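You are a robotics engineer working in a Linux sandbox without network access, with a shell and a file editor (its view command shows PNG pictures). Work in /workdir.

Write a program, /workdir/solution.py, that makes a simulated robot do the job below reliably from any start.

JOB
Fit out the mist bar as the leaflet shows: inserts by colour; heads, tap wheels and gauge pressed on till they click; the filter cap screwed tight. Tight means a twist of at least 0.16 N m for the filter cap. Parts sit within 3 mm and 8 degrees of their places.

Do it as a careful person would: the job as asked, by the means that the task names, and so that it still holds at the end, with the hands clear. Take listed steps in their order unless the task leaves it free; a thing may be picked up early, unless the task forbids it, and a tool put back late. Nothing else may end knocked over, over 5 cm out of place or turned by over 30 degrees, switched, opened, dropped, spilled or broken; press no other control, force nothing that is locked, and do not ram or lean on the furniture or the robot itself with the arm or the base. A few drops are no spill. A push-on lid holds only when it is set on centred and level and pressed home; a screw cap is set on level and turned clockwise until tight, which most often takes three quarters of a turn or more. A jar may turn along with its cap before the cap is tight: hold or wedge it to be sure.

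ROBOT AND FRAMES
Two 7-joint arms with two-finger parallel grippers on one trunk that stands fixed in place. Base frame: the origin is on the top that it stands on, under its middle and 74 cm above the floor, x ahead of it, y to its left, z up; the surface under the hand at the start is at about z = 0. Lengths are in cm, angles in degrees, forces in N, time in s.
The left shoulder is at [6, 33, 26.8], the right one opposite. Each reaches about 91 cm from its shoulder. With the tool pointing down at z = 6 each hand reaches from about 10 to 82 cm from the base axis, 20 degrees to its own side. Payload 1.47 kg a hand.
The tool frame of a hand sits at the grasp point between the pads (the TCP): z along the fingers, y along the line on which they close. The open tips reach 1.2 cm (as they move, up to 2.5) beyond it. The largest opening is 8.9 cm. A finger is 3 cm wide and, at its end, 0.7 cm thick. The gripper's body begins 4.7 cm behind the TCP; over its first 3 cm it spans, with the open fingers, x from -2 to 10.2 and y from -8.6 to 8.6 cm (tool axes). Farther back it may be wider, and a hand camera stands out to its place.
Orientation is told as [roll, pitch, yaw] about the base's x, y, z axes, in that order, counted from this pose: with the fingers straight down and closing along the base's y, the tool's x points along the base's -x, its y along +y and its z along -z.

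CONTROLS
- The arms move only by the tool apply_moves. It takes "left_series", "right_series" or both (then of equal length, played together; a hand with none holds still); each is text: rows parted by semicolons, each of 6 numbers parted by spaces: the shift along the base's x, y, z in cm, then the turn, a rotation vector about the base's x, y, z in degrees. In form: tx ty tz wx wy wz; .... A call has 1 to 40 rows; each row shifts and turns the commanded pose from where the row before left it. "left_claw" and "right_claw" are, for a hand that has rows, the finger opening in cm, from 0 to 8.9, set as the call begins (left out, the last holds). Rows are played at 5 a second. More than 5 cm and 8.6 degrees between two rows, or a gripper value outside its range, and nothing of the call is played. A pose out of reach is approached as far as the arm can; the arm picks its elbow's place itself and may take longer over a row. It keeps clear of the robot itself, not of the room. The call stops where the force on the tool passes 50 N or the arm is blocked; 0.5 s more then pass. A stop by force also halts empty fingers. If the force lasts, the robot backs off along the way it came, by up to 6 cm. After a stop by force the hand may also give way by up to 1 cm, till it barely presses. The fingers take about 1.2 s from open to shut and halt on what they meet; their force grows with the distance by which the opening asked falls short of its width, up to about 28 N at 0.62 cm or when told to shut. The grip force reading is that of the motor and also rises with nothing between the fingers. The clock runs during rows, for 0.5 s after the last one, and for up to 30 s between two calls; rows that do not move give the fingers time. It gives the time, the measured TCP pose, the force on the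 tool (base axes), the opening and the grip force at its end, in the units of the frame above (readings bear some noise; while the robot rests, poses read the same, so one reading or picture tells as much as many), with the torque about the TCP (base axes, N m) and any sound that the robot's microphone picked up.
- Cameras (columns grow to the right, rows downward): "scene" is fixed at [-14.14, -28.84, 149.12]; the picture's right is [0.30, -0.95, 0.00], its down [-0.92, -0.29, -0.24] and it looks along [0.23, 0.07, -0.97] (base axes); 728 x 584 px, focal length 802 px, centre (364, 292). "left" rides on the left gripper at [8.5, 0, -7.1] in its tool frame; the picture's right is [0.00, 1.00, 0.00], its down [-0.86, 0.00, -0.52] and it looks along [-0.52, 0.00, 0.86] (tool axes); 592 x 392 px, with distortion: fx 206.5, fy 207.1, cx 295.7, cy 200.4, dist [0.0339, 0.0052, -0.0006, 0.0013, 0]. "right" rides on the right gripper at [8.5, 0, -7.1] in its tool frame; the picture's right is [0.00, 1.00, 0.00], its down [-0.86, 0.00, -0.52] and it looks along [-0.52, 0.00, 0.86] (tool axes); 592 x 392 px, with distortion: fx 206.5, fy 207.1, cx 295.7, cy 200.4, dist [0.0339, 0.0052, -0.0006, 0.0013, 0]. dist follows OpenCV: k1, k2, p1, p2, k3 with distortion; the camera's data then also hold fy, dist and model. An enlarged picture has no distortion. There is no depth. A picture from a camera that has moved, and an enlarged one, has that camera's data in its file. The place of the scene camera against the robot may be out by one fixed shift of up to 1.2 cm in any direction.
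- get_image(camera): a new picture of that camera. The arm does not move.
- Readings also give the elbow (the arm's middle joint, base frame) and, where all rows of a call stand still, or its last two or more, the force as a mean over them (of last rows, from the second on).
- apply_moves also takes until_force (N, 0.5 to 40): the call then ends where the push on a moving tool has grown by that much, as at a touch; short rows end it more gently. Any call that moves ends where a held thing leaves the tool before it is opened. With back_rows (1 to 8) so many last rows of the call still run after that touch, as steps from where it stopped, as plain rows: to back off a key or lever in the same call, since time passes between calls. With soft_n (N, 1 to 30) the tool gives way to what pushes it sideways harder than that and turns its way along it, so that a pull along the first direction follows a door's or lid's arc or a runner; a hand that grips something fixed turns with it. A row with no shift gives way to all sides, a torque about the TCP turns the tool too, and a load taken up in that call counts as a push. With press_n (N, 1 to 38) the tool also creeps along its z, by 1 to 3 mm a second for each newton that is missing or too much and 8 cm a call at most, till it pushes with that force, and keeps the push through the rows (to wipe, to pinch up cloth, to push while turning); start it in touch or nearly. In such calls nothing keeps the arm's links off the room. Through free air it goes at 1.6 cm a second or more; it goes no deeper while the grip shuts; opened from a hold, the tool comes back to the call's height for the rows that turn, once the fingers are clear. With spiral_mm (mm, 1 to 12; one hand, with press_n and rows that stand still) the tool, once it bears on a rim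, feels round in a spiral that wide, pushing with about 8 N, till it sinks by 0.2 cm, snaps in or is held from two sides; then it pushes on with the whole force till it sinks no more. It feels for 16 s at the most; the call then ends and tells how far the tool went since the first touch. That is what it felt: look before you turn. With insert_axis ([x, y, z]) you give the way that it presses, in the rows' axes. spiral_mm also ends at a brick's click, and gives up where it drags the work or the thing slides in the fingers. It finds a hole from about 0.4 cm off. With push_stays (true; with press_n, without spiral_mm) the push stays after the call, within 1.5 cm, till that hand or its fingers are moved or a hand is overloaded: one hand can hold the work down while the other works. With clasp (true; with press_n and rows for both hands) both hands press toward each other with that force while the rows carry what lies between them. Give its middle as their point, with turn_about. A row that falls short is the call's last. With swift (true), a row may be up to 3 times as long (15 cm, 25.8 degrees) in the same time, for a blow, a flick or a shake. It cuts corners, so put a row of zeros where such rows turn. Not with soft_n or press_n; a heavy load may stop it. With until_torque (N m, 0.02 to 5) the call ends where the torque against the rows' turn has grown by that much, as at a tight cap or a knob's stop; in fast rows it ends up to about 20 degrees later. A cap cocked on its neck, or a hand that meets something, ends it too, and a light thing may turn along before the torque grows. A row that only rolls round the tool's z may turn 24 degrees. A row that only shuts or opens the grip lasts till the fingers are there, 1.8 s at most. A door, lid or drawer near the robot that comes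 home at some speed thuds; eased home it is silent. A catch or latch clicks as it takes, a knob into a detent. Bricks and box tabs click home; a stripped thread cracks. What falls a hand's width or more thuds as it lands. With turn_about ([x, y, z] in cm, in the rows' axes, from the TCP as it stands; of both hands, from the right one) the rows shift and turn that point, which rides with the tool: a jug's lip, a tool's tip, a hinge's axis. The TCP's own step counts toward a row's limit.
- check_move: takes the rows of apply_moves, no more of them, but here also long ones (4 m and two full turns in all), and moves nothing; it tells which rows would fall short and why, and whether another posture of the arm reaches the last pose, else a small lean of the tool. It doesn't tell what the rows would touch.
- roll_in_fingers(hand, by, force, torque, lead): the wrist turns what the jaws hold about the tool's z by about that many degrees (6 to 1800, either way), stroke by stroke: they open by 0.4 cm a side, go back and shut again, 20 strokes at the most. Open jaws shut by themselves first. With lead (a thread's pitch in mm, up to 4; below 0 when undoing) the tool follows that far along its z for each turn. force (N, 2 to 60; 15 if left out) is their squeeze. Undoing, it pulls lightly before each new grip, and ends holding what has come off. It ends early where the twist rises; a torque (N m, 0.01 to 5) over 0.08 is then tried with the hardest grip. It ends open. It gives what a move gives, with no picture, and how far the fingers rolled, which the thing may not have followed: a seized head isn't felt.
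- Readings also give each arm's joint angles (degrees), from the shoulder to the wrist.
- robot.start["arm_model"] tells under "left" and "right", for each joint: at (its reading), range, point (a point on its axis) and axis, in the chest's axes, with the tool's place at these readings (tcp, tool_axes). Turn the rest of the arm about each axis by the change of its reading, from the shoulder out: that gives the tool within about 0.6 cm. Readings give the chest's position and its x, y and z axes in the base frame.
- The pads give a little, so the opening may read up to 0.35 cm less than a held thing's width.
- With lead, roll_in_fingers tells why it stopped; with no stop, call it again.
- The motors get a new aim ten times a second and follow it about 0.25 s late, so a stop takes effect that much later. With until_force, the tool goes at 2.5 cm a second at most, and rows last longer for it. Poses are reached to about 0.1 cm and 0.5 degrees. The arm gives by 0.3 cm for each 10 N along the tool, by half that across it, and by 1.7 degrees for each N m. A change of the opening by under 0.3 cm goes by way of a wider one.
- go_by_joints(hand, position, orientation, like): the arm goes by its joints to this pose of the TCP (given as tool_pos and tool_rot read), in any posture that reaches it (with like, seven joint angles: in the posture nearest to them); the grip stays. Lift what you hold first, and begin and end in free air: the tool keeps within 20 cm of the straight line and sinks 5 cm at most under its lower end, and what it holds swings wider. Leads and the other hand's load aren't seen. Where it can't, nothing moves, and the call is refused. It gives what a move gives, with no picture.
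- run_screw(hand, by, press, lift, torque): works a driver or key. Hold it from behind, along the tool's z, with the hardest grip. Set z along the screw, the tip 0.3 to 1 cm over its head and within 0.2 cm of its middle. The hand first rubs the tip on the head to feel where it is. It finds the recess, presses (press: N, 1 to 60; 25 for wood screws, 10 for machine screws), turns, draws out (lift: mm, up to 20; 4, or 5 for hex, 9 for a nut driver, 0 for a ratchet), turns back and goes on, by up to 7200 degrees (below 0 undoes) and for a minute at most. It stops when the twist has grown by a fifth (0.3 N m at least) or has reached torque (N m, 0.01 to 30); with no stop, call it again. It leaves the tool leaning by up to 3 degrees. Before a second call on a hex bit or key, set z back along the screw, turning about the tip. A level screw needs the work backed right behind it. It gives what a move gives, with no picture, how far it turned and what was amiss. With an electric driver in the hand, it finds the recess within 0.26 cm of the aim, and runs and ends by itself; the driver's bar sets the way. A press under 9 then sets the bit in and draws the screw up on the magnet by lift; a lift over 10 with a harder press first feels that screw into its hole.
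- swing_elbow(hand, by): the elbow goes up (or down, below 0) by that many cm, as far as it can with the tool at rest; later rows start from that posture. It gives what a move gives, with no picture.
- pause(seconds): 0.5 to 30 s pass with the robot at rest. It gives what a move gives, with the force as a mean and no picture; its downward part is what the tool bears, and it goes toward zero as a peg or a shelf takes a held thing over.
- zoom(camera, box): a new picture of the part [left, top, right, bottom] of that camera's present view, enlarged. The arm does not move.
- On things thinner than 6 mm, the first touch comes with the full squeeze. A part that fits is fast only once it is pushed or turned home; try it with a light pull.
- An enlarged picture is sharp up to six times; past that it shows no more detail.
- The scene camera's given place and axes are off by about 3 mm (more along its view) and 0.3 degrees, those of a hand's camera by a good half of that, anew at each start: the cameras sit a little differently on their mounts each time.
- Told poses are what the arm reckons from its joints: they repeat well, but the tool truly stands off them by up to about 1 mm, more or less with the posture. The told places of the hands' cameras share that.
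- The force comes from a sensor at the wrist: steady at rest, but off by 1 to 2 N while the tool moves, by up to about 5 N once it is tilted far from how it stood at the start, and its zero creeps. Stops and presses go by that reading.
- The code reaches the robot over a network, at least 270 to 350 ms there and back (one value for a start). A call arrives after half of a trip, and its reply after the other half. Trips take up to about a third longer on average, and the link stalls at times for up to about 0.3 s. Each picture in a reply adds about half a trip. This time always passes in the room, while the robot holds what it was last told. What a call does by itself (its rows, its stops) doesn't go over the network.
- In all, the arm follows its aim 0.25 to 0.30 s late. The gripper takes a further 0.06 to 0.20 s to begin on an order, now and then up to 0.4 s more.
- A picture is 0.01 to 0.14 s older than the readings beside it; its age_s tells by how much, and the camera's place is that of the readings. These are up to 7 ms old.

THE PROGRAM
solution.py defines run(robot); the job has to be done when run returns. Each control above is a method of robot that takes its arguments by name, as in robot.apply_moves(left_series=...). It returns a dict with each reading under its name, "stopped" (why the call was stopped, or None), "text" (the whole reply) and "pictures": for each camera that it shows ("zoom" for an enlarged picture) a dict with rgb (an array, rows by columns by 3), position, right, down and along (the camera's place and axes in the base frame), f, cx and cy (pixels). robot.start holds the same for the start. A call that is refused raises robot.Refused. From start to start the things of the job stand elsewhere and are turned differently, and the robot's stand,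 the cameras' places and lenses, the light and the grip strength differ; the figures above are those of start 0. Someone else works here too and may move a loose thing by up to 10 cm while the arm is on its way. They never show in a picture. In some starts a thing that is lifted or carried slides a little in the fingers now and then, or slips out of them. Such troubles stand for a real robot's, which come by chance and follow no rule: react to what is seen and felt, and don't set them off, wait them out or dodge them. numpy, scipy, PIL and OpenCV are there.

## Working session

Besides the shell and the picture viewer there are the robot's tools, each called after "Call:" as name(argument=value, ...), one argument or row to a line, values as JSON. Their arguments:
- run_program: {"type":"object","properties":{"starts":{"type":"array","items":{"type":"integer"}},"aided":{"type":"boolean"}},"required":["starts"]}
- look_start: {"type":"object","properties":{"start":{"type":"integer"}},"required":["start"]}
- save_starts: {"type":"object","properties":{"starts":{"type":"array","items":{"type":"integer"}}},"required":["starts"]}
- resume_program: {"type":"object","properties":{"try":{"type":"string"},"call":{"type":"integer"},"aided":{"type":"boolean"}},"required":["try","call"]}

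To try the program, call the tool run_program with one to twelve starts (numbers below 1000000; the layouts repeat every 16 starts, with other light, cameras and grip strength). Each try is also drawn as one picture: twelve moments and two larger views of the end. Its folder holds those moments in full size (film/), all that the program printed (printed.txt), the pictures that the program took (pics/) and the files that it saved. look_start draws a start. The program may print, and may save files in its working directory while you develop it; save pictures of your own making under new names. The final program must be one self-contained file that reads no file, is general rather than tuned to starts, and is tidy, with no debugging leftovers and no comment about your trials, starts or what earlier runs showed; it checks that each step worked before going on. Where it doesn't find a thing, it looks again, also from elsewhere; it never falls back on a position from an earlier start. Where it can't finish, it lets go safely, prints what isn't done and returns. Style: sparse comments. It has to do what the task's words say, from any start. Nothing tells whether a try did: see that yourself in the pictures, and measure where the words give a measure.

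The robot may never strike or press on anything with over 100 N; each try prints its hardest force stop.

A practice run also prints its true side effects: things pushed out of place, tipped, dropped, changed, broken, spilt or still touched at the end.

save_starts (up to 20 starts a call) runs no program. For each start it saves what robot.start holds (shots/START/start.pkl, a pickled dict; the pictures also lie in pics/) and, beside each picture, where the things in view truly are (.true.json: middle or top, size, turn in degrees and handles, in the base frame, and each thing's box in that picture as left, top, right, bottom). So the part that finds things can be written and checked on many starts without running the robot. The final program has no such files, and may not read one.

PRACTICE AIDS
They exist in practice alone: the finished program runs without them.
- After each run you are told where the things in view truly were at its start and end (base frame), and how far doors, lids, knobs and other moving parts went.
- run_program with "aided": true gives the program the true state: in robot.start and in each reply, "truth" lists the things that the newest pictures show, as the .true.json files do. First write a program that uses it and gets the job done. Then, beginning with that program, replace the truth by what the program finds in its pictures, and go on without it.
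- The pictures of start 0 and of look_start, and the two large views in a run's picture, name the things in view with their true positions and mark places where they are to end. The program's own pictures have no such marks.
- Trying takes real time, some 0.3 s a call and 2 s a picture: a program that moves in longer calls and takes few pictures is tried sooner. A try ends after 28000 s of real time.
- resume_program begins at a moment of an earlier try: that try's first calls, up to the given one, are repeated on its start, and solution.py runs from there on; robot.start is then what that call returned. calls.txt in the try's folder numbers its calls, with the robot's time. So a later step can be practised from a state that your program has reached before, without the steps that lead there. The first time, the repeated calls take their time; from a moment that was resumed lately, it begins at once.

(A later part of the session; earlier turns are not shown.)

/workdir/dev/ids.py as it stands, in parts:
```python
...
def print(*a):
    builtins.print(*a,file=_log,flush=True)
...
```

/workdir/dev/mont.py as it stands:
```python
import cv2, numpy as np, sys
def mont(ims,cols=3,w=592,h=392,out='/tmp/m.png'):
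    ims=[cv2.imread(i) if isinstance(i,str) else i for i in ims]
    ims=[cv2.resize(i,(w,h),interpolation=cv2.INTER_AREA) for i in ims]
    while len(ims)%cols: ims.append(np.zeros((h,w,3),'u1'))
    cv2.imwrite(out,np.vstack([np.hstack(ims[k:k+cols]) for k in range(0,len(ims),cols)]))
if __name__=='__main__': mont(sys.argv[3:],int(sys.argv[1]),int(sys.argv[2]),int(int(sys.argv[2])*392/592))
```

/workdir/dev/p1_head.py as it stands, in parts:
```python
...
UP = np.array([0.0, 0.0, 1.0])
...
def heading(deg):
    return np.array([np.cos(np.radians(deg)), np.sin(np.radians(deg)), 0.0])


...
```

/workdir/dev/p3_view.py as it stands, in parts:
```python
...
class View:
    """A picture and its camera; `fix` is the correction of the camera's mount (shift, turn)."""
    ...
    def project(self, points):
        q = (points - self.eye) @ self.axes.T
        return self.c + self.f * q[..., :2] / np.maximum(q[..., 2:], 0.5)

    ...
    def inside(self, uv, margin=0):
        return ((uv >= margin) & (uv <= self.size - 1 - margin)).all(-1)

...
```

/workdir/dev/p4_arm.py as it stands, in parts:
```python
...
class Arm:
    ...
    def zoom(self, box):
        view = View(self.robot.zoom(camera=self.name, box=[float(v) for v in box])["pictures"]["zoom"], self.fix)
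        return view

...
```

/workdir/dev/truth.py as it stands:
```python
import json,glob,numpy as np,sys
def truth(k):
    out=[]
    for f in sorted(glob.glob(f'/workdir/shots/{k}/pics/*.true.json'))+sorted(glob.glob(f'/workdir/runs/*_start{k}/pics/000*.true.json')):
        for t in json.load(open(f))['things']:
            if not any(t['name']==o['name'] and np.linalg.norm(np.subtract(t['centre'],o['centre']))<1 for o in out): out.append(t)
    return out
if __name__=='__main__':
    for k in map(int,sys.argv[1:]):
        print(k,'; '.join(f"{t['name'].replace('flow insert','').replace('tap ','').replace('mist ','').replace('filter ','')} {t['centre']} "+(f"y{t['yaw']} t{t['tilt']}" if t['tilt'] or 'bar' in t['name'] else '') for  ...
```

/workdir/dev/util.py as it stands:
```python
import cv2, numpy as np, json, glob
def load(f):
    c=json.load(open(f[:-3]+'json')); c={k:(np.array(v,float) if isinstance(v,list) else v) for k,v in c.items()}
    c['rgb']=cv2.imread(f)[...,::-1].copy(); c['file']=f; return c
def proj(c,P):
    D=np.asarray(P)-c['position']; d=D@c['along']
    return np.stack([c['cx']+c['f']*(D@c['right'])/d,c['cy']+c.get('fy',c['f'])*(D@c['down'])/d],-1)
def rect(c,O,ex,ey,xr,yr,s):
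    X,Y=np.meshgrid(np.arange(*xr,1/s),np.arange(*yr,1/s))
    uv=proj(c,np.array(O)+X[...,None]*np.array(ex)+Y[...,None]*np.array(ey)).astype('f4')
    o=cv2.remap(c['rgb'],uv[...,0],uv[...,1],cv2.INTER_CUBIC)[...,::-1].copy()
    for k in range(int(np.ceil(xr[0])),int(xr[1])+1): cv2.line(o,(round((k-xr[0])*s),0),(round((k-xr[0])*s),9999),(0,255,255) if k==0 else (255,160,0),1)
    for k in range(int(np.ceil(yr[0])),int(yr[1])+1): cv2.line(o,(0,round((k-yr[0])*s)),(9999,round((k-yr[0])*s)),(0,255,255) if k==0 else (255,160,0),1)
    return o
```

View /tmp/m.png

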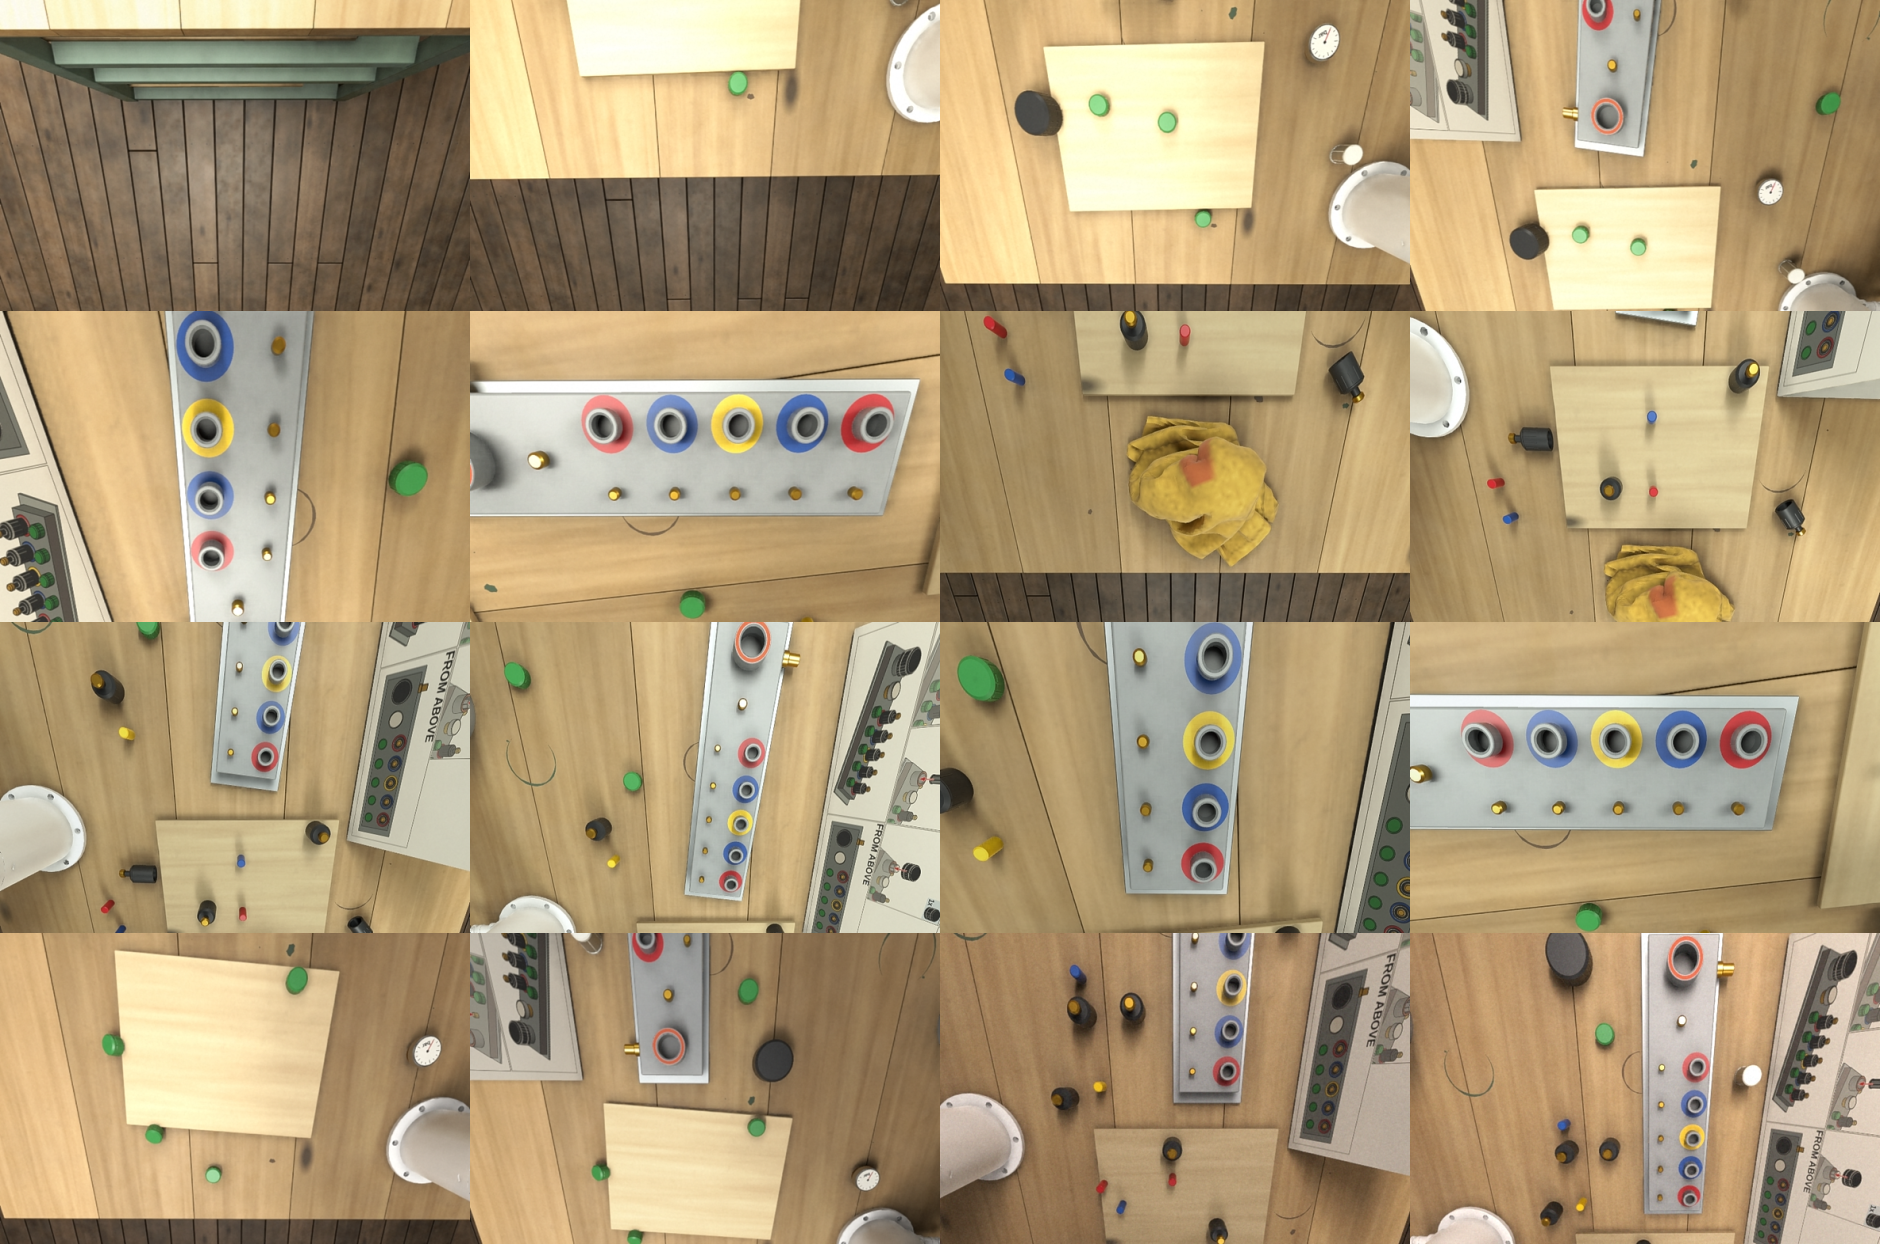

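```bash
cd /workdir/dev; cat > lib.py <<'E'
import glob,json,os
exec(''.join(open(f).read() for f in sorted(glob.glob('/workdir/dev/p[1-8]_*.py'))))
from util import load
from mont import mont
from truth import truth
def views(run,fix=None): return [View(load(f),fix) for f in sorted(glob.glob(f'/workdir/runs/{run}/pics/*zoom.png'))]
E
cat > t_leaf.py <<'E'
from lib import *
from scipy.optimize import minimize
ims=[]
for k in range(8):
    V=views(f'010_start{k}'); V=[V[i] for i in (2,3,8,9)]
    W=[View(load(f)) for f in glob.glob(f'../runs/010_start{k}/pics/000_[lr]*.png')]
    b=[t for t in truth(k) if 'bar' in t['name']][0]; bx,by=b['centre'][:2]
    def pts(p,U,S):
        return np.array([p[0],by,0])+U[...,None]*heading(p[1]+90)+S[...,None]*(heading(p[1])*np.sin(np.radians(p[2]))+UP*np.cos(np.radians(p[2])))
    def samp(v,P,blur=0):
        uv=v.project(P).astype('f4'); return cv2.remap(v.rgb,uv[...,0],uv[...,1],cv2.INTER_LINEAR),v.inside(uv,2)
    U,S=np.meshgrid(np.arange(-15,15,.2),np.arange(1,12,.2))
    def cost(p):
        I=[samp(v,pts(p,U,S)) for v in V]; c=0;n=0
        for (a,m),(b_,q) in itertools.combinations(I,2):
            m=m&q
            if m.sum()>500: c+=np.corrcoef(a[m][:,1],b_[m][:,1])[0,1]*m.sum(); n+=m.sum()
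        return -c/(n+2000)
    best=min(([x,y,l] for x in np.arange(bx+7,bx+16,1.) for y in (-10,-5,0,5,10) for l in (20,30)),key=cost)
    r=minimize(cost,best,method='Nelder-Mead',options=dict(maxfev=200,initial_simplex=np.array(best)+np.r_[np.zeros((1,3)),np.diag([.5,2,4])])); print(k,b['centre'],b['yaw']+90,r.x.round(2),round(r.fun,2))
    U,S=np.meshgrid(np.arange(30,-30,-.125),np.arange(40,-3,-.125)); o=np.zeros(U.shape+(3,),'f4')
    for v in W+V:
        a,m=samp(v,pts(r.x,U,S)); o[m]=a[m]
    o=o[...,::-1].astype('u1').copy()
    for g in range(-30,31,10): cv2.line(o,(240-8*g,0),(240-8*g,999),(0,0,255)); cv2.line(o,(0,320-8*g),(999,320-8*g),(0,0,255))
    ims.append(o)
mont(ims,4,480,344)
E
python3 t_leaf.py
```

```text
0 [38.8, -9.2, 2.8] -7.0 [52.01  0.17 27.7 ] -0.69
1 [38.9, 19.1, 2.8] 3.0 [51.38  0.55 30.22] -0.72
2 [42.8, 8.2, 2.8] -1.0 [51.74  0.78 29.26] -0.63
3 [40.0, 5.0, 2.8] 0.0 [53.29  6.12 28.37] -0.65
4 [41.2, 19.7, 2.8] 4.0 [51.77 -0.19 29.36] -0.72
5 [42.2, -8.9, 2.8] 5.0 [51.76  0.29 30.02] -0.71
6 [40.0, -10.0, 2.8] 0.0 [51.4  -1.58 31.09] -0.75
7 [43.1, 4.7, 2.8] -4.0 [52.16 -0.39 29.6 ] -0.68
```

View /tmp/m.png

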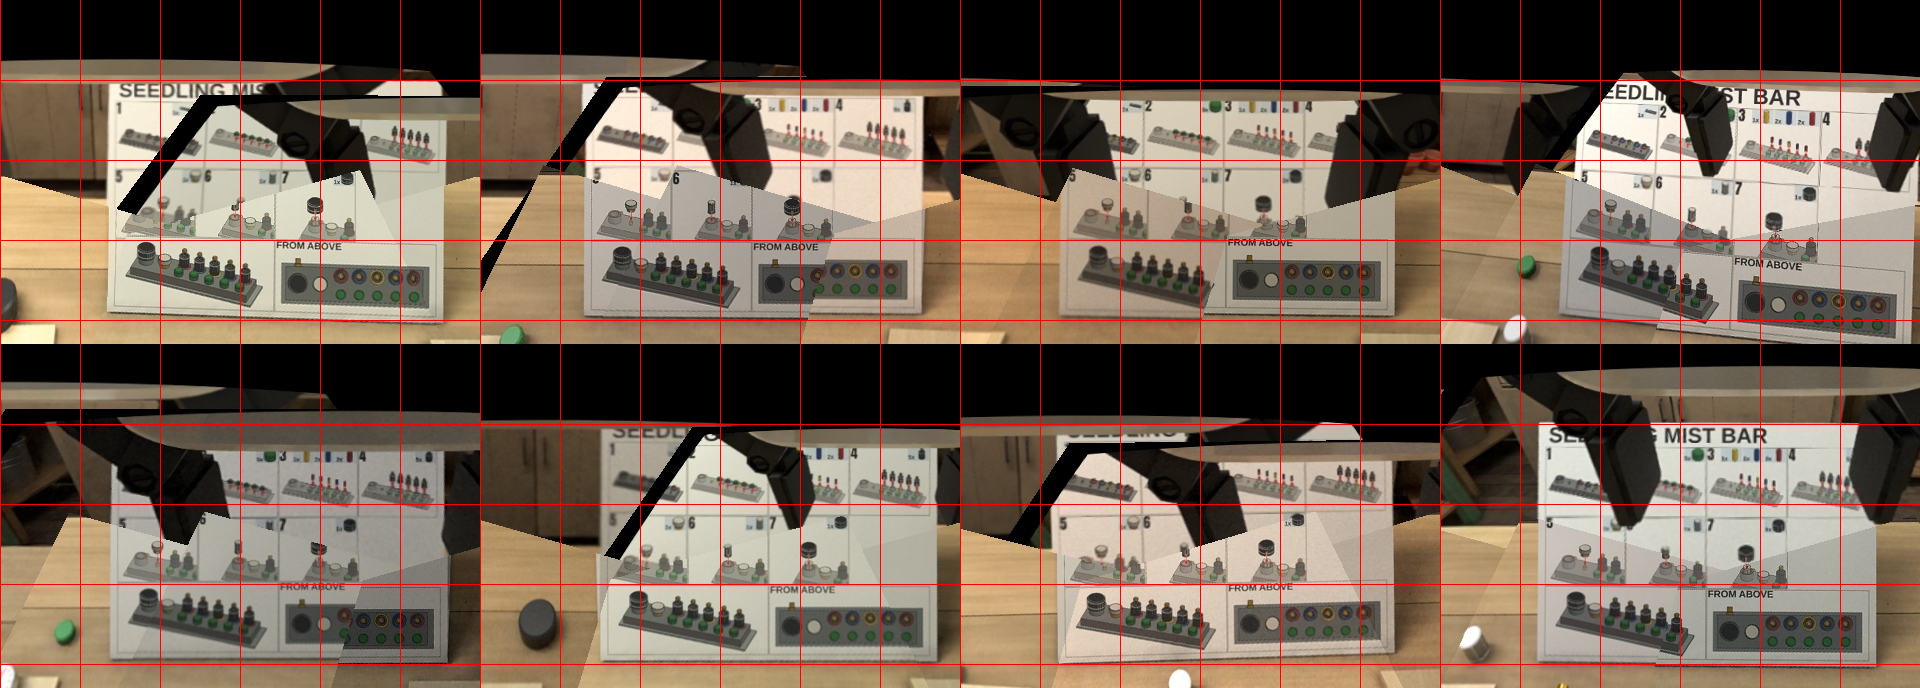

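```bash
cd /workdir; python3 dev/mont.py 5 360 $(ls runs/007_start4/pics/*zoom.png) $(ls runs/007_start14/pics/*zoom.png | sed -n '1,5p')
```

```text
(no output)
```

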